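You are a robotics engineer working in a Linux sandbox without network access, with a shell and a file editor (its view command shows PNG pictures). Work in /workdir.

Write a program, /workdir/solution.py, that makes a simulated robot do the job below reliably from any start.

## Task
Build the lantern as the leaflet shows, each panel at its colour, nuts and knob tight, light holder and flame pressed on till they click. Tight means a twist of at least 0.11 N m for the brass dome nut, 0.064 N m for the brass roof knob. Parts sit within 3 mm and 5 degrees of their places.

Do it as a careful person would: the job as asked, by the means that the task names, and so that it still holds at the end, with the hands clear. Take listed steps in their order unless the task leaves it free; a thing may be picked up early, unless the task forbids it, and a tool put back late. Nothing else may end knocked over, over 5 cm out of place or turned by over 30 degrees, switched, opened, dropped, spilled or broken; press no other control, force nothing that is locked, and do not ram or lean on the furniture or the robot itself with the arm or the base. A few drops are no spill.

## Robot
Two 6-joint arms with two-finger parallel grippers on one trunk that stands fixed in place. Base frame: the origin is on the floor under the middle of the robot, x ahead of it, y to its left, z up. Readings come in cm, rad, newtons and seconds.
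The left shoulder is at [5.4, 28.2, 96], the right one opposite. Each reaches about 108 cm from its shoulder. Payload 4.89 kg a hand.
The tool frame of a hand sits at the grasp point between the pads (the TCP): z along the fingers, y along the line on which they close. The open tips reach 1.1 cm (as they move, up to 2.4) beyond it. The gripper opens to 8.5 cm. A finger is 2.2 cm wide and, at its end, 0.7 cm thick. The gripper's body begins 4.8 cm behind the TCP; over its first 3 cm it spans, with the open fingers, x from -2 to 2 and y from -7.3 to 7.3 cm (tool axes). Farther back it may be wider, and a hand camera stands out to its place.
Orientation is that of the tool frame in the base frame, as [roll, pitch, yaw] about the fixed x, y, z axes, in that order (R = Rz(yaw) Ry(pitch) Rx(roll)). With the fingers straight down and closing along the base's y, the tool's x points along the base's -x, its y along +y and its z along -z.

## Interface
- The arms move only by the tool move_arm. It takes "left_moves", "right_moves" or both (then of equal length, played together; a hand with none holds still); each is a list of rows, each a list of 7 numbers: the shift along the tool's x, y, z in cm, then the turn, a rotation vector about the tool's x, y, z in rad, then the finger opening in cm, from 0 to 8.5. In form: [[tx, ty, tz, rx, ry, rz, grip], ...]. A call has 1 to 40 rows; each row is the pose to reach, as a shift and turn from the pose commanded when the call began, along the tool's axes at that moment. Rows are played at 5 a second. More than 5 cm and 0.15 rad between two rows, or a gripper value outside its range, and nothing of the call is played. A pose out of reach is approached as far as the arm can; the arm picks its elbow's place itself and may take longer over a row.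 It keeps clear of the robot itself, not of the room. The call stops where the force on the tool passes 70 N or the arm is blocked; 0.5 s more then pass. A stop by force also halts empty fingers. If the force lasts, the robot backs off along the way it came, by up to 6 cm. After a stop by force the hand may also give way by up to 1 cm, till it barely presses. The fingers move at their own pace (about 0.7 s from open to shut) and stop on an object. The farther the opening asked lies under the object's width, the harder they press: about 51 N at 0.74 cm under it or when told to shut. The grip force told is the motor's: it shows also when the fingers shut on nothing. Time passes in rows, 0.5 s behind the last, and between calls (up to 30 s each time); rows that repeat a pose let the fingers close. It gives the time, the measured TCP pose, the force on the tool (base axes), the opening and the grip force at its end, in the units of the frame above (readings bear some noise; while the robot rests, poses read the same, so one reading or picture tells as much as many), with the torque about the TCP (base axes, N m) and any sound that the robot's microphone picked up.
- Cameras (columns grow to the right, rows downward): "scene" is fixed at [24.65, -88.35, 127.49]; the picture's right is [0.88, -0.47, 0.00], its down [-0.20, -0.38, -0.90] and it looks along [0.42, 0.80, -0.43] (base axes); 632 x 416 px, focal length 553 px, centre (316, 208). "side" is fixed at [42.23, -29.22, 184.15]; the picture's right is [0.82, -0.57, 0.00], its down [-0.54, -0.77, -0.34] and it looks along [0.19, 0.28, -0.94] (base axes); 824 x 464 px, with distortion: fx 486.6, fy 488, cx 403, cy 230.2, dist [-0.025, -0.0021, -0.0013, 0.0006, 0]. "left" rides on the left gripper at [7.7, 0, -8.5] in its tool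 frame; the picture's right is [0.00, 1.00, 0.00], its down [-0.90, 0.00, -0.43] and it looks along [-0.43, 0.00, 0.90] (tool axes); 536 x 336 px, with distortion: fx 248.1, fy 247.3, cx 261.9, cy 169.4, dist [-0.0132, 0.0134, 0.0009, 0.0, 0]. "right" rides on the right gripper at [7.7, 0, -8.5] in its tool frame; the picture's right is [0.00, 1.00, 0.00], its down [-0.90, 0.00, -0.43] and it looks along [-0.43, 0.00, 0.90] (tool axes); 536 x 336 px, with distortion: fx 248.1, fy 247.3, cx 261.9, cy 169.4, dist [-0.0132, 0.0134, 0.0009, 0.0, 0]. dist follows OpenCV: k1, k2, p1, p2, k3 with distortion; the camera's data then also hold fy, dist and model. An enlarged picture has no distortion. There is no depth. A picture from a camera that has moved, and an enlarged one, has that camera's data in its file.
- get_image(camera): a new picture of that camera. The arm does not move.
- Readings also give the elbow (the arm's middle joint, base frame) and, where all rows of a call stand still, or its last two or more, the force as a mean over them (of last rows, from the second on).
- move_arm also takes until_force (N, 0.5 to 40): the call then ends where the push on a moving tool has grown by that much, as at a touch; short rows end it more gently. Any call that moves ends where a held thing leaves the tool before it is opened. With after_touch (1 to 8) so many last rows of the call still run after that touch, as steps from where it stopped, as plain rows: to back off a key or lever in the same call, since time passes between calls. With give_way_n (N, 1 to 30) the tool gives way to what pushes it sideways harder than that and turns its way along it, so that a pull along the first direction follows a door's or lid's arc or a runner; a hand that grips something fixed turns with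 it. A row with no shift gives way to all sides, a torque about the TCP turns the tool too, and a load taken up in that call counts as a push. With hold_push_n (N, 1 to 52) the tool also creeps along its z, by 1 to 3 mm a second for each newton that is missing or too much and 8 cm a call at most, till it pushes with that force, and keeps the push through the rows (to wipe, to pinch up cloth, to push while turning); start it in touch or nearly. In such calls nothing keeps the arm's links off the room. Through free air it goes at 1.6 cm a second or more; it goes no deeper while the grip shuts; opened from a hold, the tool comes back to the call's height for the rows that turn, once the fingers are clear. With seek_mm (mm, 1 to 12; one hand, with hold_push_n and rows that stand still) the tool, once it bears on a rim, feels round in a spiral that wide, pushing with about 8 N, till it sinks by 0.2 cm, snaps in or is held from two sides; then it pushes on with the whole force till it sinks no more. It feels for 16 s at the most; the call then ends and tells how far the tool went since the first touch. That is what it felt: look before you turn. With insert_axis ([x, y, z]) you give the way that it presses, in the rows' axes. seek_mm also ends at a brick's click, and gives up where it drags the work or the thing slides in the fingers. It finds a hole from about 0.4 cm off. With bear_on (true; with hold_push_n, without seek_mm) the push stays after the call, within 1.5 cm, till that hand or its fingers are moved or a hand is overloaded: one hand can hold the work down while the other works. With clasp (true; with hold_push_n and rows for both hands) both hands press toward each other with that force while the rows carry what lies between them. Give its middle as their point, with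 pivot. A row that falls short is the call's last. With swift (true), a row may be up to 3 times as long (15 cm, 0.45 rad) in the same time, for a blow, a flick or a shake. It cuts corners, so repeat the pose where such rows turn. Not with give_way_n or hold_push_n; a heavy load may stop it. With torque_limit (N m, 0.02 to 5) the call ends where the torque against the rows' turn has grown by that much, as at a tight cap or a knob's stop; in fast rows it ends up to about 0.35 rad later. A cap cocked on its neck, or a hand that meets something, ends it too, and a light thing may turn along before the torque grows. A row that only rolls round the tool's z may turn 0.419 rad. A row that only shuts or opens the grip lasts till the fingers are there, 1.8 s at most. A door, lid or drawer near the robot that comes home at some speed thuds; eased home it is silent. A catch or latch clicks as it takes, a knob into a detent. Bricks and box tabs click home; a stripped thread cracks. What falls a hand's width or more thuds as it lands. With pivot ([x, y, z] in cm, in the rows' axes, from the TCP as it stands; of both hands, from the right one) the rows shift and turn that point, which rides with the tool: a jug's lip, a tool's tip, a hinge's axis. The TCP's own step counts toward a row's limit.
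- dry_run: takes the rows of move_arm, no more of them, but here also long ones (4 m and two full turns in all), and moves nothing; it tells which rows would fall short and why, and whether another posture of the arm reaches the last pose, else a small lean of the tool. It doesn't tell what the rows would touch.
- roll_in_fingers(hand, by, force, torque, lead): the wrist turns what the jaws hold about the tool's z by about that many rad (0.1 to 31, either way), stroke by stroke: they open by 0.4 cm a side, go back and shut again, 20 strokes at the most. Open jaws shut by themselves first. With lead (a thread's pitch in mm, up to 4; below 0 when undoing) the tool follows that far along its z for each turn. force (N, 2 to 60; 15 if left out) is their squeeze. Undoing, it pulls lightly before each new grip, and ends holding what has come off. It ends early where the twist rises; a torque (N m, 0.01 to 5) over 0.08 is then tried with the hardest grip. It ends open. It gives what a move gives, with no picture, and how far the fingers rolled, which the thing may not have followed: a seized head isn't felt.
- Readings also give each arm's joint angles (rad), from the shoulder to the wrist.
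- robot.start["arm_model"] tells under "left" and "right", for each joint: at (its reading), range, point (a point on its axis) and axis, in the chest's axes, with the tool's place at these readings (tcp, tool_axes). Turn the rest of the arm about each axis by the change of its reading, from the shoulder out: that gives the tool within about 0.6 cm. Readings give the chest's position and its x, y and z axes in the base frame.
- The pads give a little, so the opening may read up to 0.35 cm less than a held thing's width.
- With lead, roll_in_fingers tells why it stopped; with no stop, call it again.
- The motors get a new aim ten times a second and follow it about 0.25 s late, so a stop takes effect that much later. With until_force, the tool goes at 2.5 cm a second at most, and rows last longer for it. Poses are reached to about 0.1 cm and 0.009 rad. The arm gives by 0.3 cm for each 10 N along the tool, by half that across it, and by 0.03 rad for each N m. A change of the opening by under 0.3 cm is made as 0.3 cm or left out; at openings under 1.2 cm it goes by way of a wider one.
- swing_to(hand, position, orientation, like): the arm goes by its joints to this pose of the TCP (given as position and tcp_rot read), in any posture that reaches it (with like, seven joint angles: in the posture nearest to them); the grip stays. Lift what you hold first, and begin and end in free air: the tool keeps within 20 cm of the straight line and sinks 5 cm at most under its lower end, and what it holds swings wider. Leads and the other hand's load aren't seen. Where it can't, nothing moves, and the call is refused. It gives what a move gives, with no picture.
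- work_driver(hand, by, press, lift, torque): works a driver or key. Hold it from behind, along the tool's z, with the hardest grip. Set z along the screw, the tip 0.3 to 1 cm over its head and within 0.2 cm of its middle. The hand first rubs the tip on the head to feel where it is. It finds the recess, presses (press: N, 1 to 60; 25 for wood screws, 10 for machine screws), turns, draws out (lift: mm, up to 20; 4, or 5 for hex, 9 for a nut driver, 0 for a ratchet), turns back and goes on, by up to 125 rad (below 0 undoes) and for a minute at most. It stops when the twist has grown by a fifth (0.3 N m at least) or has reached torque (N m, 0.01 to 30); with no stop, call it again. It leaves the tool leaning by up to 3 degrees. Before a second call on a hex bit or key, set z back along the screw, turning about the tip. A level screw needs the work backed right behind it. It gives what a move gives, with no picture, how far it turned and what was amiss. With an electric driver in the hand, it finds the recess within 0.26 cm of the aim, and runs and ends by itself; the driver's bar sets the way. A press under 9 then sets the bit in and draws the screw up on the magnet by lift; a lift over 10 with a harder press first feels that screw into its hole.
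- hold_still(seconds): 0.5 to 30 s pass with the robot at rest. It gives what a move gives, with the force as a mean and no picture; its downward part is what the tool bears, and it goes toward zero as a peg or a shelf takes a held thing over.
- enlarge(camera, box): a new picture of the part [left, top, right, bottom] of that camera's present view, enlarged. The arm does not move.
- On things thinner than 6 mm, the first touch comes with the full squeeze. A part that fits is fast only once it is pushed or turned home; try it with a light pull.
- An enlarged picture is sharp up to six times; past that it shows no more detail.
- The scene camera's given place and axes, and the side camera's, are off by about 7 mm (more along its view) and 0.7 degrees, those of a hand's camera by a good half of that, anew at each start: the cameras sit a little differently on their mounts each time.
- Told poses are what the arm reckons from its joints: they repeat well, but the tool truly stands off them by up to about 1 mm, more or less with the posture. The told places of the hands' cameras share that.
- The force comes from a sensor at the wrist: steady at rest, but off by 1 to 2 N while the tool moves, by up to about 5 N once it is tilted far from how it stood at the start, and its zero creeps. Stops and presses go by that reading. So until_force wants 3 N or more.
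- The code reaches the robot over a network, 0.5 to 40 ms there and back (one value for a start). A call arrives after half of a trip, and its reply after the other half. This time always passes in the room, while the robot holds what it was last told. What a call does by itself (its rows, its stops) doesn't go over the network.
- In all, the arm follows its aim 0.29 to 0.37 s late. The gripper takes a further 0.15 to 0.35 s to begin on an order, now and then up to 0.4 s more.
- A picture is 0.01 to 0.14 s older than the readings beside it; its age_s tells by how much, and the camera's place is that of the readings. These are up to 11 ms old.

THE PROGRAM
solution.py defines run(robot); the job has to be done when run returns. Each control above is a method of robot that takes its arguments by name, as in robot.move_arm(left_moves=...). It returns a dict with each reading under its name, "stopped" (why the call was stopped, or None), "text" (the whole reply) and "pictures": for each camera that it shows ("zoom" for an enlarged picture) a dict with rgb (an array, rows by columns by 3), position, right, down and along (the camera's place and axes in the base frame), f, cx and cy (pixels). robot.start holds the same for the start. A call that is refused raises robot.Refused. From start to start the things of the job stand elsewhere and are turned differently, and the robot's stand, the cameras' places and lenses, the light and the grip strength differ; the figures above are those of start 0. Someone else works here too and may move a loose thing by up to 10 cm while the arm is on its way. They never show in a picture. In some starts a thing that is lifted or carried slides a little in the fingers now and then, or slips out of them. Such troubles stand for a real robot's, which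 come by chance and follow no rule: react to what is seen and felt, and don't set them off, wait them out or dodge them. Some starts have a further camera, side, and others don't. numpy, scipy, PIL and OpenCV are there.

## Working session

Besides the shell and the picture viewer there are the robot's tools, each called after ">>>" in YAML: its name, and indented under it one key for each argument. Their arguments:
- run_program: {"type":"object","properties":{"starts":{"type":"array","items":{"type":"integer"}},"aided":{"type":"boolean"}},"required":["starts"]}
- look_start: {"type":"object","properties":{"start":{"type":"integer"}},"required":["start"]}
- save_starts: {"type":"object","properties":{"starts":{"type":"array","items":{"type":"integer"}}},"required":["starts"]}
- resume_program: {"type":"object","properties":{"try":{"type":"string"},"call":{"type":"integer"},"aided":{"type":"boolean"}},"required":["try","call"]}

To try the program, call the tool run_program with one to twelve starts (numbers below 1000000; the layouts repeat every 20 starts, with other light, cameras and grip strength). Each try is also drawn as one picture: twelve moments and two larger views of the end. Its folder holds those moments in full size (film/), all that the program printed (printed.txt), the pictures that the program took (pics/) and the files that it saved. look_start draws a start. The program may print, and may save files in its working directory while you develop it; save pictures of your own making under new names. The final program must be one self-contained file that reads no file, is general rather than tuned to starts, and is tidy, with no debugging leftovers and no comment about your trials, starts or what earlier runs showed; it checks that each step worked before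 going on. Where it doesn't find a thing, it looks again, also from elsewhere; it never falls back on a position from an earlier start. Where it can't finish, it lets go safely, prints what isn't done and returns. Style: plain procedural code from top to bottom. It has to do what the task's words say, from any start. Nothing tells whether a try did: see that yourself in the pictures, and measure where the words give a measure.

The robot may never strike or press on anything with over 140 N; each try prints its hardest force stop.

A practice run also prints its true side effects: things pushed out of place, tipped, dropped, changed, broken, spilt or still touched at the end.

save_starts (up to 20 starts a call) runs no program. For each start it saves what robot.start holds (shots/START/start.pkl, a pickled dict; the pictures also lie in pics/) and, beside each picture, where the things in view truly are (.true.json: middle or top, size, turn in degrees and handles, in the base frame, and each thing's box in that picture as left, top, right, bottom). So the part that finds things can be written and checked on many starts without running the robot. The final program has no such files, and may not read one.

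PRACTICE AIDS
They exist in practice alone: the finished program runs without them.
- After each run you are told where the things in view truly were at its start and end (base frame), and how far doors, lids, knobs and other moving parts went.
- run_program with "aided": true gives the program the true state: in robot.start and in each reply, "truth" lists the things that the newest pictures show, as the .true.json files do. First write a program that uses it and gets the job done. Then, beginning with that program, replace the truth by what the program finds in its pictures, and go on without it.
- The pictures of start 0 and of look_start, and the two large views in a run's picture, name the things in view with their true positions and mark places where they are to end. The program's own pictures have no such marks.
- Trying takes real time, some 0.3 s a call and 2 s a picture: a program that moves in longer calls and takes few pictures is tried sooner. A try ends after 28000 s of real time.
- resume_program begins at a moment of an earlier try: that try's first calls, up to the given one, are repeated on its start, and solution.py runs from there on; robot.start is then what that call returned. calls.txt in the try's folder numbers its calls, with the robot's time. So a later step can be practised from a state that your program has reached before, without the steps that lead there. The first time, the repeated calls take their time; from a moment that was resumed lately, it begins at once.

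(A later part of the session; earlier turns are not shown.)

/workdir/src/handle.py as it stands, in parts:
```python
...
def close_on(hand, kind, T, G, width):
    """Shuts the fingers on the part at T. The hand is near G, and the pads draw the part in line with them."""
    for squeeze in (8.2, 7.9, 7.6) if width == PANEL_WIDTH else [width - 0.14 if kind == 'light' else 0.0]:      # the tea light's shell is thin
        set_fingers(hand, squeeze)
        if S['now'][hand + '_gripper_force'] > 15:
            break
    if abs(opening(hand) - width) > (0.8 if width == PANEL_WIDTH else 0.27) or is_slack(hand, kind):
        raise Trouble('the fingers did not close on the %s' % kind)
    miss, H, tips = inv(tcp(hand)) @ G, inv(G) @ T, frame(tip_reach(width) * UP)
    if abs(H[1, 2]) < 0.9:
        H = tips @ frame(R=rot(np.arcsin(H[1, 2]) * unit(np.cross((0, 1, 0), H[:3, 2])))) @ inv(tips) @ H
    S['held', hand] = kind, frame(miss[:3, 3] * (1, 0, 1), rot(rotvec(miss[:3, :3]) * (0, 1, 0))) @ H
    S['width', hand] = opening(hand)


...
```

>>> run_program:
  starts: [72,73,74,75,76,77,78,79,80,81,82,83]

```text
start 72: the program ran to its end; ended at 2303 s after 1177 calls; force stops 0; side effects: none; picture: runs/027_start72/film.png
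truly, at the start (base frame, cm): lantern base middle [76.8, -16.4, 81.9], turned -94.0 degrees; grooved corner post middle [64.9, 14.8, 80.6], turned -98.0 degrees; yellow sun panel middle [78.3, 23.1, 80.5], turned -98.0 degrees; grooved corner post middle [63.9, 7.9, 80.6], turned -8.0 degrees; green leaf panel middle [64.8, 24.9, 80.5], turned -98.0 degrees; grooved corner post middle [73.8, 13.6, 80.6], turned 82.0 degrees; blue wave panel middle [85.1, 22.2, 80.5], turned -98.0 degrees; grooved corner post middle [72.8, 6.7, 80.6], turned -98.0 degrees; pink heart panel middle [71.6, 24.0, 80.5], turned -98.0 degrees; battery tea light middle [67.2, -40.0, 76.1], turned -174.0 degrees; lantern top frame middle [80.4, -36.4, 76.1], turned -93.0 degrees; lantern roof middle [79.5, -50.9, 77.0], turned -93.0 degrees; brass dome nut middle [62.2, -30.3, 75.5], turned -93.0 degrees; brass dome nut middle [61.9, -35.3, 75.5], turned -93.0 degrees; brass dome nut middle [60.4, -44.8, 75.5], turned -165.0 degrees; brass dome nut middle [65.0, -48.0, 75.5], turned 123.0 degrees
truly, at the end (base frame, cm): lantern base middle [77.1, -17.2, 81.9], turned -95.0 degrees; grooved corner post middle [81.7, -22.6, 81.8], turned 85.0 degrees; yellow sun panel middle [69.9, -3.9, 74.1], turned -109.0 degrees; grooved corner post middle [71.7, -21.8, 81.8], turned -5.0 degrees; green leaf panel middle [86.8, 3.6, 76.0], turned -71.0 degrees; grooved corner post middle [82.5, -12.7, 81.8], turned 171.0 degrees; blue wave panel middle [89.2, -8.6, 75.4], turned -36.0 degrees; grooved corner post middle [72.6, -11.9, 81.8], turned -97.0 degrees; pink heart panel middle [87.2, 9.7, 75.7], turned -162.0 degrees; battery tea light middle [67.2, -40.0, 76.1], turned -174.0 degrees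; lantern top frame middle [80.4, -36.4, 76.1], turned -93.0 degrees; lantern roof middle [79.5, -50.9, 77.0], turned -93.0 degrees; brass dome nut middle [62.2, -30.3, 75.5], turned -93.0 degrees; brass dome nut middle [61.9, -35.3, 75.5], turned -93.0 degrees; brass dome nut middle [60.4, -44.8, 75.5], turned -165.0 degrees; brass dome nut middle [65.0, -48.0, 75.5], turned 123.0 degrees
TIME UP
calls 1177 cpu 229 real 3330

start 73: the program ran to its end; ended at 2304 s after 1153 calls; force stops 0; side effects: none; picture: runs/027_start73/film.png
truly, at the start (base frame, cm): lantern base middle [71.8, -7.5, 81.9], turned -97.0 degrees; grooved corner post middle [60.4, 26.1, 80.6], turned -96.0 degrees; yellow sun panel middle [73.6, 34.8, 80.5], turned -96.0 degrees; grooved corner post middle [59.7, 19.2, 80.6], turned -6.0 degrees; green leaf panel middle [60.0, 36.2, 80.5], turned -96.0 degrees; grooved corner post middle [69.3, 25.2, 80.6], turned 84.0 degrees; blue wave panel middle [80.3, 34.1, 80.5], turned -96.0 degrees; grooved corner post middle [68.6, 18.3, 80.6], turned -96.0 degrees; pink heart panel middle [66.8, 35.5, 80.5], turned -96.0 degrees; battery tea light middle [64.8, -32.5, 76.1], turned -90.0 degrees; lantern top frame middle [76.6, -28.5, 76.1], turned -90.0 degrees; lantern roof middle [76.6, -43.0, 77.0], turned -90.0 degrees; brass dome nut middle [53.2, -18.4, 74.9], turned -4.0 degrees; brass dome nut middle [58.1, -28.5, 75.5], turned -90.0 degrees; brass dome nut middle [58.1, -33.5, 75.5], turned -90.0 degrees; brass dome nut middle [58.1, -38.5, 75.5], turned -90.0 degrees
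truly, at the end (base frame, cm): lantern base middle [71.7, -7.6, 81.9], turned -97.0 degrees; grooved corner post middle [67.4, -2.0, 81.8], turned -97.0 degrees; yellow sun panel middle [71.6, 8.1, 74.1], turned 81.0 degrees; grooved corner post middle [66.1, -11.9, 81.8], turned -6.0 degrees; green leaf panel middle [61.5, 36.9, 80.5], turned -98.0 degrees; grooved corner post middle [77.2, -3.3, 81.8], turned 173.0 degrees; blue wave panel middle [59.6, 10.9, 74.1], turned -95.0 degrees; grooved corner post middle [76.1, -13.1, 81.8], turned 83.0 degrees; pink heart panel middle [77.7, 25.8, 74.7], turned -44.0 degrees; battery tea light middle [64.8, -32.5, 76.1], turned -90.0 degrees; lantern top frame middle [76.6, -28.5, 76.1], turned -90.0 degrees; lantern roof middle [76.6, -43.0, 77.0], turned -90.0 degrees; brass dome nut middle [53.2, -18.4, 74.9], turned -4.0 degrees; brass dome nut middle [58.1, -28.5, 75.5], turned -90.0 degrees; brass dome nut middle [58.1, -33.5, 75.5], turned -90.0 degrees; brass dome nut middle [58.1, -38.5, 75.5], turned -90.0 degrees
TIME UP
calls 1153 cpu 225 real 2944

start 74: the program ran to its end; ended at 2307 s after 1145 calls; force stops 0; side effects: none; picture: runs/027_start74/film.png
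truly, at the start (base frame, cm): lantern base middle [80.9, -21.7, 81.9], turned -97.0 degrees; grooved corner post middle [69.9, 12.1, 80.6], turned -97.0 degrees; yellow sun panel middle [83.3, 20.4, 80.5], turned -97.0 degrees; grooved corner post middle [69.0, 5.1, 80.6], turned -7.0 degrees; green leaf panel middle [69.8, 22.2, 80.5], turned -97.0 degrees; grooved corner post middle [78.8, 10.9, 80.6], turned 83.0 degrees; blue wave panel middle [90.1, 19.5, 80.5], turned -97.0 degrees; grooved corner post middle [77.9, 4.0, 80.6], turned -97.0 degrees; pink heart panel middle [76.6, 21.3, 80.5], turned -97.0 degrees; battery tea light middle [74.3, -45.8, 76.1], turned -86.0 degrees; lantern top frame middle [85.8, -41.0, 76.1], turned -86.0 degrees; lantern roof middle [90.3, -56.0, 77.0], turned -93.0 degrees; brass dome nut middle [66.8, -36.5, 75.5], turned 87.0 degrees; brass dome nut middle [67.3, -42.2, 75.5], turned -86.0 degrees; brass dome nut middle [67.7, -47.2, 75.5], turned -86.0 degrees; brass dome nut middle [68.0, -52.2, 75.5], turned -86.0 degrees
truly, at the end (base frame, cm): lantern base middle [83.1, -30.4, 81.9], turned -99.0 degrees; grooved corner post middle [79.0, -24.7, 81.8], turned -99.0 degrees; yellow sun panel middle [77.5, -16.4, 76.0], turned -104.0 degrees; grooved corner post middle [77.5, -34.6, 81.8], turned -11.0 degrees; green leaf panel middle [82.4, -3.5, 76.5], turned -23.0 degrees; grooved corner post middle [88.8, -26.2, 81.8], turned 172.0 degrees; blue wave panel middle [73.8, -19.6, 75.2], turned -53.0 degrees; grooved corner post middle [87.3, -36.1, 81.8], turned 82.0 degrees; pink heart panel middle [89.2, -11.4, 74.7], turned -78.0 degrees; battery tea light middle [72.3, -49.3, 76.1], turned -97.0 degrees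; lantern top frame middle [84.5, -46.8, 76.1], turned -97.0 degrees; lantern roof middle [86.0, -62.4, 77.0], turned -104.0 degrees; brass dome nut middle [66.8, -38.7, 75.5], turned 76.0 degrees; brass dome nut middle [66.1, -44.5, 75.5], turned -97.0 degrees; brass dome nut middle [65.5, -49.4, 75.5], turned -97.0 degrees; brass dome nut middle [64.9, -54.4, 75.5], turned -97.0 degrees
TIME UP
calls 1145 cpu 264 real 3408

start 75: the program ran to its end; ended at 2300 s after 1126 calls; force stops 0; side effects: none; picture: runs/027_start75/film.png
truly, at the start (base frame, cm): lantern base middle [75.0, -6.4, 81.9], turned -86.0 degrees; grooved corner post middle [64.3, 24.8, 80.6], turned -91.0 degrees; yellow sun panel middle [76.6, 34.7, 80.5], turned -91.0 degrees; grooved corner post middle [64.2, 17.8, 80.6], turned -1.0 degrees; green leaf panel middle [63.0, 34.8, 80.5], turned -91.0 degrees; grooved corner post middle [73.3, 24.7, 80.6], turned 89.0 degrees; blue wave panel middle [83.4, 34.6, 80.5], turned -91.0 degrees; grooved corner post middle [73.2, 17.7, 80.6], turned -91.0 degrees; pink heart panel middle [69.8, 34.8, 80.5], turned -91.0 degrees; battery tea light middle [69.6, -30.9, 76.1], turned -121.0 degrees; lantern top frame middle [82.5, -26.3, 76.1], turned -94.0 degrees; lantern roof middle [81.6, -40.8, 77.0], turned -94.0 degrees; brass dome nut middle [66.4, -20.3, 75.5], turned -36.0 degrees; brass dome nut middle [64.1, -25.2, 75.5], turned -94.0 degrees; brass dome nut middle [62.4, -28.9, 75.5], turned 13.0 degrees; brass dome nut middle [61.3, -36.3, 75.5], turned -39.0 degrees
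truly, at the end (base frame, cm): lantern base middle [75.3, -7.0, 81.9], turned -82.0 degrees; grooved corner post middle [80.9, -11.2, 81.8], turned 98.0 degrees; yellow sun panel middle [73.1, 21.3, 75.2], turned 17.0 degrees; grooved corner post middle [71.0, -12.7, 81.8], turned 8.0 degrees; green leaf panel middle [64.0, 42.5, 80.5], turned -84.0 degrees; grooved corner post middle [79.5, -1.4, 81.8], turned -172.0 degrees; blue wave panel middle [63.9, 8.6, 74.1], turned -62.0 degrees; grooved corner post middle [69.7, -2.8, 81.8], turned -80.0 degrees; pink heart panel middle [70.7, 43.3, 80.5], turned -84.0 degrees; battery tea light middle [69.6, -30.9, 76.1], turned -121.0 degrees; lantern top frame middle [82.5, -26.3, 76.1], turned -94.0 degrees; lantern roof middle [81.6, -40.8, 77.0], turned -94.0 degrees; brass dome nut middle [66.4, -20.3, 75.5], turned -36.0 degrees; brass dome nut middle [64.1, -25.2, 75.5], turned -94.0 degrees; brass dome nut middle [62.4, -28.9, 75.5], turned 13.0 degrees; brass dome nut middle [61.3, -36.3, 75.5], turned -39.0 degrees
TIME UP
calls 1126 cpu 210 real 3174

start 76: the program ran to its end; ended at 2304 s after 1118 calls; force stops 0; side effects: ln panel sun is still touched; picture: runs/027_start76/film.png
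truly, at the start (base frame, cm): lantern base middle [81.9, -11.3, 81.9], turned -92.0 degrees; grooved corner post middle [69.3, 20.9, 80.6], turned -93.0 degrees; yellow sun panel middle [82.1, 30.2, 80.5], turned -93.0 degrees; grooved corner post middle [69.0, 13.9, 80.6], turned -3.0 degrees; green leaf panel middle [68.5, 30.9, 80.5], turned -93.0 degrees; grooved corner post middle [78.3, 20.4, 80.6], turned 87.0 degrees; blue wave panel middle [88.9, 29.8, 80.5], turned -93.0 degrees; grooved corner post middle [77.9, 13.4, 80.6], turned -93.0 degrees; pink heart panel middle [75.3, 30.6, 80.5], turned -93.0 degrees; battery tea light middle [74.4, -35.7, 76.1], turned -88.0 degrees; lantern top frame middle [86.0, -31.2, 76.1], turned -88.0 degrees; lantern roof middle [86.6, -45.7, 77.0], turned -88.0 degrees; brass dome nut middle [67.3, -26.9, 75.5], turned -88.0 degrees; brass dome nut middle [67.5, -31.9, 75.5], turned -88.0 degrees; brass dome nut middle [67.7, -36.9, 75.5], turned -88.0 degrees; brass dome nut middle [72.0, -41.7, 75.5], turned -18.0 degrees
truly, at the end (base frame, cm): lantern base middle [78.3, -11.2, 81.9], turned -93.0 degrees; grooved corner post middle [83.1, -16.5, 81.8], turned 86.0 degrees; yellow sun panel middle [77.5, 3.4, 91.6], turned 109.0 degrees; grooved corner post middle [73.1, -16.0, 82.3], turned -1.0 degrees; green leaf panel middle [73.8, 38.5, 80.5], turned -93.0 degrees; grooved corner post middle [83.5, -6.5, 81.8], turned 178.0 degrees; blue wave panel middle [89.9, 23.3, 74.7], turned -119.0 degrees; grooved corner post middle [73.5, -6.1, 81.8], turned -92.0 degrees; pink heart panel middle [80.6, 38.2, 80.5], turned -93.0 degrees; battery tea light middle [74.4, -35.7, 76.1], turned -88.0 degrees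; lantern top frame middle [86.0, -31.2, 76.1], turned -88.0 degrees; lantern roof middle [86.6, -45.7, 77.0], turned -88.0 degrees; brass dome nut middle [67.3, -26.9, 75.5], turned -88.0 degrees; brass dome nut middle [67.5, -31.9, 75.5], turned -88.0 degrees; brass dome nut middle [67.7, -36.9, 75.5], turned -88.0 degrees; brass dome nut middle [72.0, -41.7, 75.5], turned -18.0 degrees
TIME UP
calls 1118 cpu 218 real 3180

start 77: the program ran to its end; ended at 2303 s after 1151 calls; force stops 0; side effects: ln panel leaf is still touched; picture: runs/027_start77/film.png
truly, at the start (base frame, cm): lantern base middle [79.9, -21.5, 81.9], turned -93.0 degrees; grooved corner post middle [71.0, 8.8, 80.6], turned -88.0 degrees; yellow sun panel middle [82.9, 19.3, 80.5], turned -88.0 degrees; grooved corner post middle [71.3, 1.8, 80.6], turned 2.0 degrees; green leaf panel middle [69.3, 18.7, 80.5], turned -88.0 degrees; grooved corner post middle [80.0, 9.2, 80.6], turned 92.0 degrees; blue wave panel middle [89.6, 19.6, 80.5], turned -88.0 degrees; grooved corner post middle [80.3, 2.2, 80.6], turned -88.0 degrees; pink heart panel middle [76.1, 19.0, 80.5], turned -88.0 degrees; battery tea light middle [74.1, -47.9, 76.1], turned 179.0 degrees; lantern top frame middle [86.4, -43.1, 76.1], turned -91.0 degrees; lantern roof middle [82.4, -57.5, 77.0], turned -28.0 degrees; brass dome nut middle [66.1, -35.2, 75.5], turned 163.0 degrees; brass dome nut middle [66.3, -42.4, 75.5], turned 180.0 degrees; brass dome nut middle [66.6, -47.3, 75.5], turned 127.0 degrees; brass dome nut middle [70.3, -52.8, 75.5], turned 68.0 degrees
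truly, at the end (base frame, cm): lantern base middle [79.8, -22.4, 81.9], turned -86.0 degrees; grooved corner post middle [74.5, -17.8, 81.8], turned -86.0 degrees; yellow sun panel middle [91.4, -1.7, 74.7], turned -84.0 degrees; grooved corner post middle [75.2, -27.8, 81.8], turned 4.0 degrees; green leaf panel middle [75.4, -8.2, 92.2], turned -151.0 degrees; grooved corner post middle [84.4, -17.1, 81.8], turned -176.0 degrees; blue wave panel middle [69.0, -10.1, 74.1], turned -105.0 degrees; grooved corner post middle [85.1, -27.0, 81.8], turned 94.0 degrees; pink heart panel middle [69.1, 1.8, 75.2], turned -55.0 degrees; battery tea light middle [74.1, -47.9, 76.1], turned 179.0 degrees; lantern top frame middle [86.4, -43.1, 76.1], turned -91.0 degrees; lantern roof middle [82.4, -57.5, 77.0], turned -28.0 degrees; brass dome nut middle [66.1, -35.2, 75.5], turned 163.0 degrees; brass dome nut middle [66.3, -42.4, 75.5], turned 180.0 degrees; brass dome nut middle [66.6, -47.3, 75.5], turned 127.0 degrees; brass dome nut middle [70.3, -52.8, 75.5], turned 68.0 degrees
TIME UP
calls 1151 cpu 217 real 3021

start 78: the program ran to its end; ended at 2301 s after 1114 calls; force stops 0; side effects: ln panel heart is still touched; picture: runs/027_start78/film.png
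truly, at the start (base frame, cm): lantern base middle [75.6, -20.4, 81.9], turned -89.0 degrees; grooved corner post middle [62.9, 9.9, 80.6], turned -90.0 degrees; yellow sun panel middle [75.2, 19.9, 80.5], turned -90.0 degrees; grooved corner post middle [62.9, 2.9, 80.6], turned 0.0 degrees; green leaf panel middle [61.6, 19.9, 80.5], turned -90.0 degrees; grooved corner post middle [71.9, 9.9, 80.6], turned 90.0 degrees; blue wave panel middle [82.0, 19.9, 80.5], turned -90.0 degrees; grooved corner post middle [71.9, 2.9, 80.6], turned -90.0 degrees; pink heart panel middle [68.4, 19.9, 80.5], turned -90.0 degrees; battery tea light middle [69.3, -49.0, 76.1], turned 114.0 degrees; lantern top frame middle [81.6, -43.5, 76.1], turned -90.0 degrees; lantern roof middle [81.6, -58.0, 77.0], turned -90.0 degrees; brass dome nut middle [62.6, -36.9, 75.5], turned 24.0 degrees; brass dome nut middle [60.5, -44.3, 75.5], turned 18.0 degrees; brass dome nut middle [61.0, -50.1, 75.5], turned -141.0 degrees; brass dome nut middle [63.1, -53.5, 75.5], turned -90.0 degrees
truly, at the end (base frame, cm): lantern base middle [75.4, -20.4, 81.9], turned -89.0 degrees; grooved corner post middle [80.5, -25.4, 81.8], turned 91.0 degrees; yellow sun panel middle [70.5, 2.2, 75.2], turned 163.0 degrees; grooved corner post middle [70.5, -25.5, 81.8], turned 1.0 degrees; green leaf panel middle [63.2, 23.6, 80.5], turned -82.0 degrees; grooved corner post middle [80.3, -15.3, 81.8], turned -179.0 degrees; blue wave panel middle [82.2, 14.3, 74.7], turned -106.0 degrees; grooved corner post middle [70.3, -15.6, 81.8], turned -86.0 degrees; pink heart panel middle [69.9, 24.6, 80.5], turned -82.0 degrees; battery tea light middle [69.3, -49.0, 76.1], turned 114.0 degrees; lantern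 top frame middle [81.6, -43.5, 76.1], turned -90.0 degrees; lantern roof middle [81.6, -58.0, 77.0], turned -90.0 degrees; brass dome nut middle [62.6, -36.9, 75.5], turned 24.0 degrees; brass dome nut middle [60.5, -44.3, 75.5], turned 18.0 degrees; brass dome nut middle [61.0, -50.1, 75.5], turned -141.0 degrees; brass dome nut middle [63.1, -53.5, 75.5], turned -90.0 degrees
TIME UP
calls 1114 cpu 257 real 3124

start 79: the program ran to its end; ended at 2306 s after 1195 calls; force stops 0; side effects: none; picture: runs/027_start79/film.png
truly, at the start (base frame, cm): lantern base middle [86.4, -13.0, 81.9], turned -93.0 degrees; grooved corner post middle [74.2, 19.6, 80.6], turned -87.0 degrees; yellow sun panel middle [86.0, 30.2, 80.5], turned -87.0 degrees; grooved corner post middle [74.6, 12.6, 80.6], turned 3.0 degrees; green leaf panel middle [72.4, 29.6, 80.5], turned -87.0 degrees; grooved corner post middle [83.2, 20.1, 80.6], turned 93.0 degrees; blue wave panel middle [92.8, 30.5, 80.5], turned -87.0 degrees; grooved corner post middle [83.6, 13.1, 80.6], turned -87.0 degrees; pink heart panel middle [79.2, 29.9, 80.5], turned -87.0 degrees; battery tea light middle [78.6, -36.1, 76.1], turned 1.0 degrees; lantern top frame middle [91.6, -33.5, 76.1], turned -90.0 degrees; lantern roof middle [91.6, -48.0, 77.0], turned -90.0 degrees; brass dome nut middle [68.2, -24.6, 74.9], turned 110.0 degrees; brass dome nut middle [73.2, -31.9, 75.5], turned 73.0 degrees; brass dome nut middle [71.7, -39.9, 75.5], turned -112.0 degrees; brass dome nut middle [75.2, -46.0, 75.5], turned -173.0 degrees
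truly, at the end (base frame, cm): lantern base middle [79.6, -12.9, 81.9], turned -95.0 degrees; grooved corner post middle [84.2, -18.2, 81.8], turned 86.0 degrees; yellow sun panel middle [98.6, 6.1, 75.0], turned -63.0 degrees; grooved corner post middle [74.3, -17.4, 81.8], turned -4.0 degrees; green leaf panel middle [83.6, 23.5, 80.5], turned -106.0 degrees; grooved corner post middle [85.0, -8.3, 81.8], turned 176.0 degrees; blue wave panel middle [94.3, -8.8, 74.1], turned 164.0 degrees; grooved corner post middle [75.0, -7.5, 81.8], turned -96.0 degrees; pink heart panel middle [84.8, 20.1, 80.2], turned -106.0 degrees; battery tea light middle [78.6, -36.1, 76.1], turned 1.0 degrees; lantern top frame middle [91.6, -33.5, 76.1], turned -90.0 degrees; lantern roof middle [91.6, -48.0, 77.0], turned -90.0 degrees; brass dome nut middle [68.2, -24.6, 74.9], turned 110.0 degrees; brass dome nut middle [73.2, -31.9, 75.5], turned 73.0 degrees; brass dome nut middle [71.7, -39.9, 75.5], turned -112.0 degrees; brass dome nut middle [75.2, -46.0, 75.5], turned -173.0 degrees
TIME UP
calls 1195 cpu 252 real 3014

start 80: the program ran to its end; ended at 2301 s after 1151 calls; force stops 0; side effects: none; picture: runs/027_start80/film.png
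truly, at the start (base frame, cm): lantern base middle [74.2, -12.2, 81.9], turned -93.0 degrees; grooved corner post middle [64.6, 19.3, 80.6], turned -84.0 degrees; yellow sun panel middle [75.8, 30.4, 80.5], turned -84.0 degrees; grooved corner post middle [65.2, 12.3, 80.6], turned 6.0 degrees; green leaf panel middle [62.2, 29.1, 80.5], turned -84.0 degrees; grooved corner post middle [73.5, 20.1, 80.6], turned 96.0 degrees; blue wave panel middle [82.5, 31.1, 80.5], turned -84.0 degrees; grooved corner post middle [74.2, 13.2, 80.6], turned -84.0 degrees; pink heart panel middle [69.0, 29.7, 80.5], turned -84.0 degrees; battery tea light middle [69.5, -37.5, 76.1], turned -92.0 degrees; lantern top frame middle [81.4, -33.8, 76.1], turned -92.0 degrees; lantern roof middle [81.0, -48.3, 77.0], turned -92.0 degrees; brass dome nut middle [61.2, -21.6, 74.9], turned -169.0 degrees; brass dome nut middle [62.9, -33.3, 75.5], turned -92.0 degrees; brass dome nut middle [62.7, -38.3, 75.5], turned -92.0 degrees; brass dome nut middle [67.7, -43.1, 75.5], turned -150.0 degrees
truly, at the end (base frame, cm): lantern base middle [74.1, -12.1, 81.9], turned -93.0 degrees; grooved corner post middle [69.4, -6.9, 81.8], turned -93.0 degrees; yellow sun panel middle [66.8, 2.3, 75.3], turned -117.0 degrees; grooved corner post middle [68.8, -16.9, 81.8], turned -3.0 degrees; green leaf panel middle [57.1, 24.7, 80.5], turned -91.0 degrees; grooved corner post middle [79.3, -7.4, 81.8], turned 177.0 degrees; blue wave panel middle [56.0, -1.9, 74.8], turned -109.0 degrees; grooved corner post middle [78.8, -17.3, 81.8], turned 87.0 degrees; pink heart panel middle [64.7, 7.1, 75.9], turned -109.0 degrees; battery tea light middle [69.4, -37.5, 76.1], turned -92.0 degrees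; lantern top frame middle [81.3, -33.8, 76.1], turned -92.0 degrees; lantern roof middle [81.0, -48.3, 77.0], turned -91.0 degrees; brass dome nut middle [61.2, -21.6, 74.9], turned -169.0 degrees; brass dome nut middle [62.9, -33.3, 75.5], turned -92.0 degrees; brass dome nut middle [62.7, -38.3, 75.5], turned -92.0 degrees; brass dome nut middle [67.7, -43.1, 75.5], turned -150.0 degrees
TIME UP
calls 1151 cpu 264 real 3003

start 81: the program ran to its end; ended at 2302 s after 1106 calls; force stops 2, the hardest at 87 N; side effects: ln tray a is still touched; picture: runs/027_start81/film.png
truly, at the start (base frame, cm): lantern base middle [86.2, -17.1, 81.9], turned -100.0 degrees; grooved corner post middle [75.6, 11.5, 80.6], turned -90.0 degrees; yellow sun panel middle [87.8, 21.5, 80.5], turned -90.0 degrees; grooved corner post middle [75.6, 4.5, 80.6], turned 0.0 degrees; green leaf panel middle [74.2, 21.5, 80.5], turned -90.0 degrees; grooved corner post middle [84.6, 11.5, 80.6], turned 90.0 degrees; blue wave panel middle [94.6, 21.5, 80.5], turned -90.0 degrees; grooved corner post middle [84.6, 4.5, 80.6], turned -90.0 degrees; pink heart panel middle [81.0, 21.5, 80.5], turned -90.0 degrees; battery tea light middle [77.7, -42.8, 76.1], turned -37.0 degrees; lantern top frame middle [91.2, -37.6, 76.1], turned -95.0 degrees; lantern roof middle [90.0, -52.0, 77.0], turned -95.0 degrees; brass dome nut middle [73.2, -31.1, 75.5], turned -95.0 degrees; brass dome nut middle [72.8, -36.1, 75.5], turned -95.0 degrees; brass dome nut middle [70.7, -42.1, 75.5], turned 9.0 degrees; brass dome nut middle [72.0, -46.0, 75.5], turned -95.0 degrees
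truly, at the end (base frame, cm): lantern base middle [81.1, -20.3, 81.9], turned -96.0 degrees; grooved corner post middle [85.5, -25.7, 81.8], turned 85.0 degrees; yellow sun panel middle [80.6, -5.3, 76.1], turned -91.0 degrees; grooved corner post middle [75.6, -24.7, 81.8], turned -5.0 degrees; green leaf panel middle [78.7, -3.0, 76.0], turned -97.0 degrees; grooved corner post middle [86.5, -15.8, 81.8], turned 174.0 degrees; blue wave panel middle [69.7, -61.2, 78.3], turned 180.0 degrees; grooved corner post middle [76.6, -14.8, 81.8], turned -95.0 degrees; pink heart panel middle [77.5, 9.1, 76.2], turned -7.0 degrees; battery tea light middle [77.7, -42.8, 76.1], turned -37.0 degrees; lantern top frame middle [91.2, -37.6, 76.1], turned -95.0 degrees; lantern roof middle [90.0, -52.0, 77.0], turned -95.0 degrees; brass dome nut middle [73.2, -31.1, 75.5], turned -95.0 degrees; brass dome nut middle [72.8, -36.1, 75.5], turned -95.0 degrees; brass dome nut middle [70.7, -42.1, 75.5], turned 9.0 degrees; brass dome nut middle [72.0, -46.0, 75.5], turned -95.0 degrees
TIME UP
calls 1106 cpu 244 real 3196

start 82: the program ran to its end; ended at 2302 s after 1157 calls; force stops 0; side effects: none; picture: runs/027_start82/film.png
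truly, at the start (base frame, cm): lantern base middle [76.2, -16.1, 81.9], turned -88.0 degrees; grooved corner post middle [64.5, 15.2, 80.6], turned -96.0 degrees; yellow sun panel middle [77.6, 23.9, 80.5], turned -96.0 degrees; grooved corner post middle [63.8, 8.2, 80.6], turned -6.0 degrees; green leaf panel middle [64.1, 25.2, 80.5], turned -96.0 degrees; grooved corner post middle [73.4, 14.3, 80.6], turned 84.0 degrees; blue wave panel middle [84.4, 23.2, 80.5], turned -96.0 degrees; grooved corner post middle [72.8, 7.3, 80.6], turned -96.0 degrees; pink heart panel middle [70.9, 24.6, 80.5], turned -96.0 degrees; battery tea light middle [69.2, -41.2, 76.1], turned -86.0 degrees; lantern top frame middle [80.6, -36.3, 76.1], turned -86.0 degrees; lantern roof middle [84.1, -50.9, 77.0], turned -111.0 degrees; brass dome nut middle [61.8, -32.7, 75.5], turned -86.0 degrees; brass dome nut middle [59.8, -39.4, 75.5], turned 94.0 degrees; brass dome nut middle [64.3, -40.9, 75.5], turned -114.0 degrees; brass dome nut middle [67.5, -45.9, 75.5], turned 99.0 degrees
truly, at the end (base frame, cm): lantern base middle [75.2, -16.4, 81.9], turned -78.0 degrees; grooved corner post middle [81.1, -20.3, 81.8], turned 102.0 degrees; yellow sun panel middle [80.4, 1.5, 75.1], turned -42.0 degrees; grooved corner post middle [71.3, -22.3, 81.8], turned 13.0 degrees; green leaf panel middle [63.5, 26.5, 80.5], turned -96.0 degrees; grooved corner post middle [79.0, -10.5, 81.8], turned -166.0 degrees; blue wave panel middle [66.1, -1.6, 74.1], turned 82.0 degrees; grooved corner post middle [69.2, -12.6, 81.8], turned -78.0 degrees; pink heart panel middle [72.5, 12.5, 76.3], turned -152.0 degrees; battery tea light middle [69.2, -41.2, 76.1], turned -86.0 degrees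; lantern top frame middle [80.6, -36.3, 76.1], turned -86.0 degrees; lantern roof middle [84.1, -50.9, 77.0], turned -111.0 degrees; brass dome nut middle [61.8, -32.7, 75.5], turned -86.0 degrees; brass dome nut middle [59.8, -39.4, 75.5], turned 94.0 degrees; brass dome nut middle [64.3, -40.9, 75.5], turned -114.0 degrees; brass dome nut middle [67.5, -45.9, 75.5], turned 99.0 degrees
TIME UP
calls 1157 cpu 258 real 3119

start 83: the program ran to its end; ended at 2300 s after 1141 calls; force stops 0; side effects: none; picture: runs/027_start83/film.png
truly, at the start (base frame, cm): lantern base middle [70.8, -22.2, 81.9], turned -75.0 degrees; grooved corner post middle [60.7, 8.6, 80.6], turned -94.0 degrees; yellow sun panel middle [73.7, 17.6, 80.5], turned -94.0 degrees; grooved corner post middle [60.2, 1.6, 80.6], turned -4.0 degrees; green leaf panel middle [60.1, 18.7, 80.5], turned -94.0 degrees; grooved corner post middle [69.7, 7.9, 80.6], turned 86.0 degrees; blue wave panel middle [80.5, 17.1, 80.5], turned -94.0 degrees; grooved corner post middle [69.2, 0.9, 80.6], turned -94.0 degrees; pink heart panel middle [66.9, 18.2, 80.5], turned -94.0 degrees; battery tea light middle [64.6, -47.0, 76.1], turned -88.0 degrees; lantern top frame middle [76.3, -42.5, 76.1], turned -88.0 degrees; lantern roof middle [76.8, -57.0, 77.0], turned -88.0 degrees; brass dome nut middle [58.9, -39.2, 75.5], turned 133.0 degrees; brass dome nut middle [57.8, -43.2, 75.5], turned -88.0 degrees; brass dome nut middle [58.0, -48.2, 75.5], turned -88.0 degrees; brass dome nut middle [58.2, -53.2, 75.5], turned -88.0 degrees
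truly, at the end (base frame, cm): lantern base middle [70.7, -22.8, 81.9], turned -78.0 degrees; grooved corner post middle [76.6, -26.7, 81.8], turned 102.0 degrees; yellow sun panel middle [63.5, -3.4, 75.0], turned -113.0 degrees; grooved corner post middle [66.9, -28.7, 81.8], turned 12.0 degrees; green leaf panel middle [58.8, -11.5, 75.0], turned -103.0 degrees; grooved corner post middle [74.6, -16.9, 81.8], turned -168.0 degrees; blue wave panel middle [56.5, -14.4, 74.1], turned -102.0 degrees; grooved corner post middle [64.9, -18.9, 81.8], turned -79.0 degrees; pink heart panel middle [73.4, 8.6, 75.2], turned -16.0 degrees; battery tea light middle [64.6, -47.0, 76.1], turned -88.0 degrees; lantern top frame middle [76.3, -42.5, 76.1], turned -88.0 degrees; lantern roof middle [76.8, -57.0, 77.0], turned -88.0 degrees; brass dome nut middle [58.9, -39.2, 75.5], turned 133.0 degrees; brass dome nut middle [57.8, -43.2, 75.5], turned -88.0 degrees; brass dome nut middle [58.0, -48.2, 75.5], turned -88.0 degrees; brass dome nut middle [58.2, -53.2, 75.5], turned -88.0 degrees
TIME UP
calls 1141 cpu 263 real 3058
```

```bash
cd /workdir; grep -h -E "RECOVERED|GAVE UP" runs/027_start*/log.txt | awk '{print $3,$4=="UP"?$5:$4}' | sort | uniq -c; grep -h "TRIAL" runs/027_start*/log.txt | wc -l;  grep -h "TRIAL" runs/027_start*/log.txt | grep -c "=> OK"; for s in 72 73 74; do grep -h -E "TRIAL" runs/027_start$s/log.txt | cut -c1-215 | sed 's/TRIAL //; s/the fingers did not close on the//; s/  */ /g'; done | head -48
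```

```text
     12 GAVE blue
      5 GAVE pink
     10 GAVE yellow
      5 RECOVERED blue
     11 RECOVERED yellow
134
57
 360 663.0 push 38 lean 0.00 extra 0.9 along -3 near 0.9 far 0.8 l at [70. -4. 76.] z0 74.18 75.76 | w 8.68 73.82 75.41 F[-22. 3. 34.] | w 8.80 74.03 74.84 F[-12. 4. 38.] | w 8.64 74.42 74.95 F[ 1. -2. 
 398 733.7 push 38 lean 0.25 extra 0.2 along 0 near 1.4 far 1.5 l at [72. -4. 76.] z0 74.14 76.39 | w 8.68 73.80 76.07 F[-20. 5. 34.] | w 8.68 74.04 75.29 F[-13. 5. 39.] | w 8.60 74.29 75.33 F[-1. -0. 
 450 837.0 push 18 lean 0.25 extra 0.2 along 0 near 1.5 far 1.5 l at [76. -5. 76.] z0 74.21 76.42 | w 8.68 73.82 76.00 F[-10. 1. 16.] | w 8.64 74.05 75.41 F[-5. 0. 20.] | w 8.60 74.30 75.45 F[-1. -3. 7.]
 485 902.6 push 18 lean 0.25 extra 0.9 along 0 near 1.4 far 1.5 l at [78. -5. 76.] z0 74.21 76.29 | w 8.68 73.82 75.92 F[-11. -1. 17.] | w 8.64 74.05 75.27 F[-5. -0. 20.] | w 8.52 74.20 75.34 F[-1. -3. 7.]
 587 1120.0 push 18 lean 0.00 extra 0.2 along -0 near 0.9 far 0.5 l at [72. 4. 76.] z0 74.83 76.73 | w 8.40 73.80 75.73 F[-5. 3. 17.] | w 8.72 74.45 74.66 F[ 3. -3. 21.] | w 8.56 74.67 74.71 F[-0. -2. 6.] =
 627 1191.1 push 18 lean 0.00 extra 0.9 along -3 near 0.5 far 1.2 l at [74. 3. 75.] z0 74.21 76.16 | w 8.68 73.82 75.61 F[ 7. -8. 17.] | w 8.68 74.19 75.15 F[ 3. -6. 20.] | w 8.64 74.37 75.23 F[ 2. -2. 6.] =
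 677 1290.9 push 28 lean 0.00 extra 0.2 along 3 near 1.1 far -0.1 l at [68. -0. 75.] z0 74.74 75.85 | w 8.36 73.67 74.88 F[-6. 8. 29.] | w 8.76 74.20 74.15 F[ 1. -3. 29.] | w 8.64 74.54 74.34 F[-2. -1. 7.] =
 707 1350.9 push 28 lean 0.25 extra 0.2 along -3 near 0.9 far -0.5 l at [69. -2. 75.] z0 74.73 75.56 | w 8.56 74.18 75.03 F[-6. 7. 25.] | w 8.76 74.40 74.17 F[-4. 2. 27.] | w 8.60 74.52 74.35 F[-3. -1. 4.] 
 742 1417.4 push 18 lean 0.00 extra 0.9 along -3 near 1.2 far -0.4 l at [70. -4. 75.] z0 74.73 75.56 | w 8.56 74.61 75.38 F[-0. 8. 17.] | w 8.60 74.54 74.20 F[-1. 9. 19.] | w 8.56 74.55 74.30 F[1. 5. 8.] => 
 851 1645.0 push 18 lean 0.25 extra 0.9 along 0 near 1.7 far 0.2 l at [72. 10. 76.] z0 74.79 76.28 | w 8.56 74.17 75.72 F[-7. -3. 18.] | w 8.68 74.58 74.64 F[ 0. -4. 21.] | w 8.64 74.73 74.68 F[ 2. -3. 8.] =>
 910 1766.3 push 38 lean 0.25 extra 0.9 along 0 near 1.6 far 0.4 l at [79. 10. 76.] z0 74.77 76.40 | w 8.32 73.44 75.48 F[-12. 1. 40.] | w 8.72 74.27 74.61 F[-5. -3. 45.] | w 8.48 74.74 74.68 F[-1. -3. 12.]
 946 1834.6 push 18 lean 0.00 extra 0.2 along 0 near 1.7 far 0.3 l at [82. 11. 76.] z0 74.77 76.31 | w 8.52 74.06 75.59 F[-8. -0. 17.] | w 8.60 74.58 74.59 F[-0. 0. 19.] | w 8.56 74.78 74.69 F[-0. -1. 6.] =>
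1006 1957.7 push 18 lean 0.25 extra 0.2 along -0 near 1.7 far 0.3 l at [84. 12. 76.] z0 74.78 76.32 | w 8.52 74.12 75.65 F[-8. -2. 16.] | w 8.60 74.61 74.61 F[ 2. 3. 19.] | w 8.56 74.91 74.79 F[ 2. -0. 4.] =
1097 2145.8 push 38 lean 0.00 extra 0.2 along -3 near 1.2 far 1.0 l at [82. 8. 77.] z0 74.81 76.99 | w 8.40 73.57 76.06 F[-4. 9. 36.] | w 8.64 74.51 75.28 F[-3. -2. 42.] | w 8.56 74.85 75.42 F[ 0. -0. 9.] =
 402 727.1 push 18 lean 0.00 extra 0.2 along 0 near -0.0 far -0.1 l at [82. 5. 74.] z0 74.24 75.00 | w 8.57 74.14 74.78 F[-4. 10. 18.] | w 8.64 74.18 74.17 F[-1. 7. 20.] | w 8.64 74.32 74.19 F[1. 2. 8.] => 
 490 924.9 push 38 lean 0.00 extra 0.2 along 0 near 0.6 far 2.2 l at [59. 17. 76.] z0 74.40 77.88 | w 8.43 73.23 76.60 F[ 2. -18. 33.] | w 8.64 73.76 75.73 F[-1. -7. 39.] | w 8.64 73.91 75.76 F[2. 2. 8.] =>
 573 1092.9 push 28 lean 0.00 extra 0.9 along 3 near 0.1 far 0.9 l at [60. 12. 75.] z0 74.32 76.28 | w 8.67 73.92 75.73 F[ 0. -14. 26.] | w 8.67 74.50 75.17 F[-0. -6. 31.] | w 8.64 74.77 75.27 F[1. 0. 8.] =>
 609 1161.2 push 18 lean 0.00 extra 0.2 along 3 near 0.7 far -0.5 l at [59. 14. 75.] z0 74.85 76.07 | w 8.53 74.21 75.44 F[-3. 7. 18.] | w 8.77 74.46 74.36 F[-2. 0. 19.] | w 8.60 74.51 74.44 F[-1. 0. 7.] =
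 709 1382.6 push 28 lean 0.00 extra 0.9 along -3 near 0.4 far 0.4 l at [76. 10. 75.] z0 74.29 75.71 | w 8.57 74.16 75.48 F[-13. 9. 27.] | w 8.67 74.10 74.12 F[-10. 9. 28.] | w 8.67 74.14 74.12 F[-2. 2. 
 802 1600.9 push 28 lean 0.00 extra 0.9 along 3 near -0.3 far -0.0 l at [81. 3. 74.] z0 74.30 75.35 | w 8.60 74.10 75.00 F[-9. -8. 27.] | w 8.60 74.13 74.26 F[-1. -6. 29.] | w 8.57 74.40 74.33 F[ 0. -0. 8.] 
 901 1792.8 push 28 lean 0.25 extra 0.9 along -1 near -0.2 far 0.0 l at [72. 8. 74.] z0 74.29 75.27 | w 8.57 74.13 74.96 F[ -1. -12. 27.] | w 8.60 74.24 74.34 F[-2. -7. 31.] | w 8.60 74.56 74.40 F[-0. -1. 8
 935 1856.3 push 18 lean 0.00 extra 0.2 along 0 near 0.3 far -0.6 l at [72. 10. 75.] z0 74.87 75.86 | w 8.60 74.38 75.37 F[-1. 8. 20.] | w 8.67 74.51 74.36 F[-0. 6. 19.] | w 8.60 74.58 74.43 F[3. 2. 7.] => F
1096 2195.1 push 28 lean 0.25 extra 0.9 along 0 near -0.3 far -0.1 l at [79. 24. 75.] z0 74.90 76.49 | w 8.33 73.68 75.24 F[ 9. -4. 28.] | w 8.70 74.43 74.37 F[-5. 0. 34.] | w 8.67 74.54 74.41 F[-1. 0. 9.] 
1131 2263.8 push 18 lean 0.25 extra 0.9 along 0 near 0.0 far -0.1 l at [76. 27. 75.] z0 74.84 76.06 | w 8.57 74.32 75.56 F[-2. 7. 18.] | w 8.70 74.62 74.68 F[ 1. -2. 22.] | w 8.64 74.87 74.77 F[2. 1. 7.] => F
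 356 669.7 push 38 lean 0.25 extra 0.9 along 0 near 0.9 far -0.2 l at [72. -3. 75.] z0 74.74 75.93 | w 8.28 73.32 74.88 F[-2. 8. 38.] | w 8.80 74.12 74.06 F[-2. -8. 38.] | w 8.68 74.42 74.25 F[2. 2. 6.] => O
 389 734.4 push 18 lean 0.25 extra 0.2 along -0 near 0.9 far -0.3 l at [72. -7. 75.] z0 74.72 75.79 | w 8.68 74.36 75.42 F[-3. 7. 18.] | w 8.68 74.41 74.20 F[-2. 3. 20.] | w 8.51 74.56 74.36 F[-2. 1. 5.] 
 425 803.8 push 38 lean 0.00 extra 0.2 along 0 near 0.8 far -0.3 l at [72. -9. 75.] z0 74.76 75.90 | w 8.35 73.36 74.79 F[-4. 12. 38.] | w 8.80 74.15 74.13 F[-3. -0. 39.] | w 8.77 74.26 74.19 F[ 1. -2. 7.] =
 487 926.2 push 38 lean 0.25 extra 0.2 along 3 near 0.3 far 2.3 l at [73. -8. 76.] z0 74.24 77.29 | w 8.51 73.31 76.44 F[ -4. -18. 34.] | w 8.60 74.05 76.07 F[-3. -5. 41.] | w 8.57 74.16 76.09 F[-1. -2. 8.]
 522 995.0 push 18 lean 0.00 extra 0.2 along -0 near 2.0 far 0.2 l at [72. -5. 76.] z0 74.76 76.49 | w 8.51 74.07 75.77 F[-0. 6. 17.] | w 8.77 74.35 74.26 F[-0. -0. 19.] | w 8.64 74.45 74.41 F[ 1. -1. 6.] =
 645 1248.7 push 18 lean 0.00 extra 0.9 along 0 near 0.5 far 0.3 l at [72. -3. 76.] z0 75.64 78.32 | w 8.51 74.57 77.10 F[-1. -6. 17.] | w 8.77 74.89 74.73 F[-1. 1. 18.] | w 8.68 74.97 74.82 F[-1. 0. 7.] =>
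 678 1319.7 push 28 lean 0.25 extra 0.9 along -3 near 0.2 far 2.2 l at [71. -1. 76.] z0 74.88 78.67 | w 8.32 73.33 76.98 F[-5. 5. 24.] | w 8.80 73.96 75.89 F[ 1. 4. 30.] | w 8.77 74.13 75.96 F[ 3. -0. 10.] =
 710 1382.6 push 18 lean 0.25 extra 0.9 along -3 near 0.4 far 2.3 l at [71. -4. 76.] z0 74.88 78.40 | w 8.32 73.38 76.94 F[ 0. 7. 17.] | w 8.80 74.16 76.07 F[-1. -2. 19.] | w 8.71 74.39 76.15 F[-1. -0. 7.] =
 745 1466.3 push 38 lean 0.25 extra 0.9 along 3 near 0.2 far 2.2 l at [71. -7. 76.] z0 74.91 78.60 | w 8.15 72.80 76.50 F[-4. 14. 33.] | w 8.68 73.65 75.41 F[-0. 5. 38.] | w 8.68 73.69 75.46 F[ 3. -2. 8.] =>
 838 1670.5 push 28 lean 0.00 extra 0.9 along -3 near 1.5 far 0.6 l at [80. -2. 76.] z0 74.79 76.83 | w 8.51 74.01 76.13 F[-4. 7. 18.] | w 8.68 74.52 74.87 F[ 1. 2. 28.] | w 8.64 74.75 74.96 F[1. 1. 6.] => F
 904 1803.4 push 28 lean 0.00 extra 0.9 along -0 near 1.8 far 0.5 l at [85. -5. 76.] z0 74.79 76.70 | w 8.60 74.23 76.16 F[-8. 11. 25.] | w 8.68 74.56 75.01 F[-2. 4. 28.] | w 8.64 74.66 75.07 F[-0. 1. 6.] =
 949 1891.2 push 38 lean 0.25 extra 0.9 along -3 near 0.6 far 0.4 l at [86. -8. 75.] z0 74.75 76.41 | w 8.28 73.32 75.32 F[-10. 14. 36.] | w 8.80 74.14 74.52 F[-1. 3. 41.] | w 8.68 74.48 74.85 F[-2. 1. 6.
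1116 2238.0 push 18 lean 0.00 extra 0.9 along 0 near 1.7 far 1.9 l at [79. -2. 77.] z0 74.86 78.39 | w 8.51 73.97 77.45 F[-10. 8. 14.] | w 8.60 74.66 76.40 F[ 1. 3. 18.] | w 8.64 74.83 76.46 F[1. 2. 6.] =>
```

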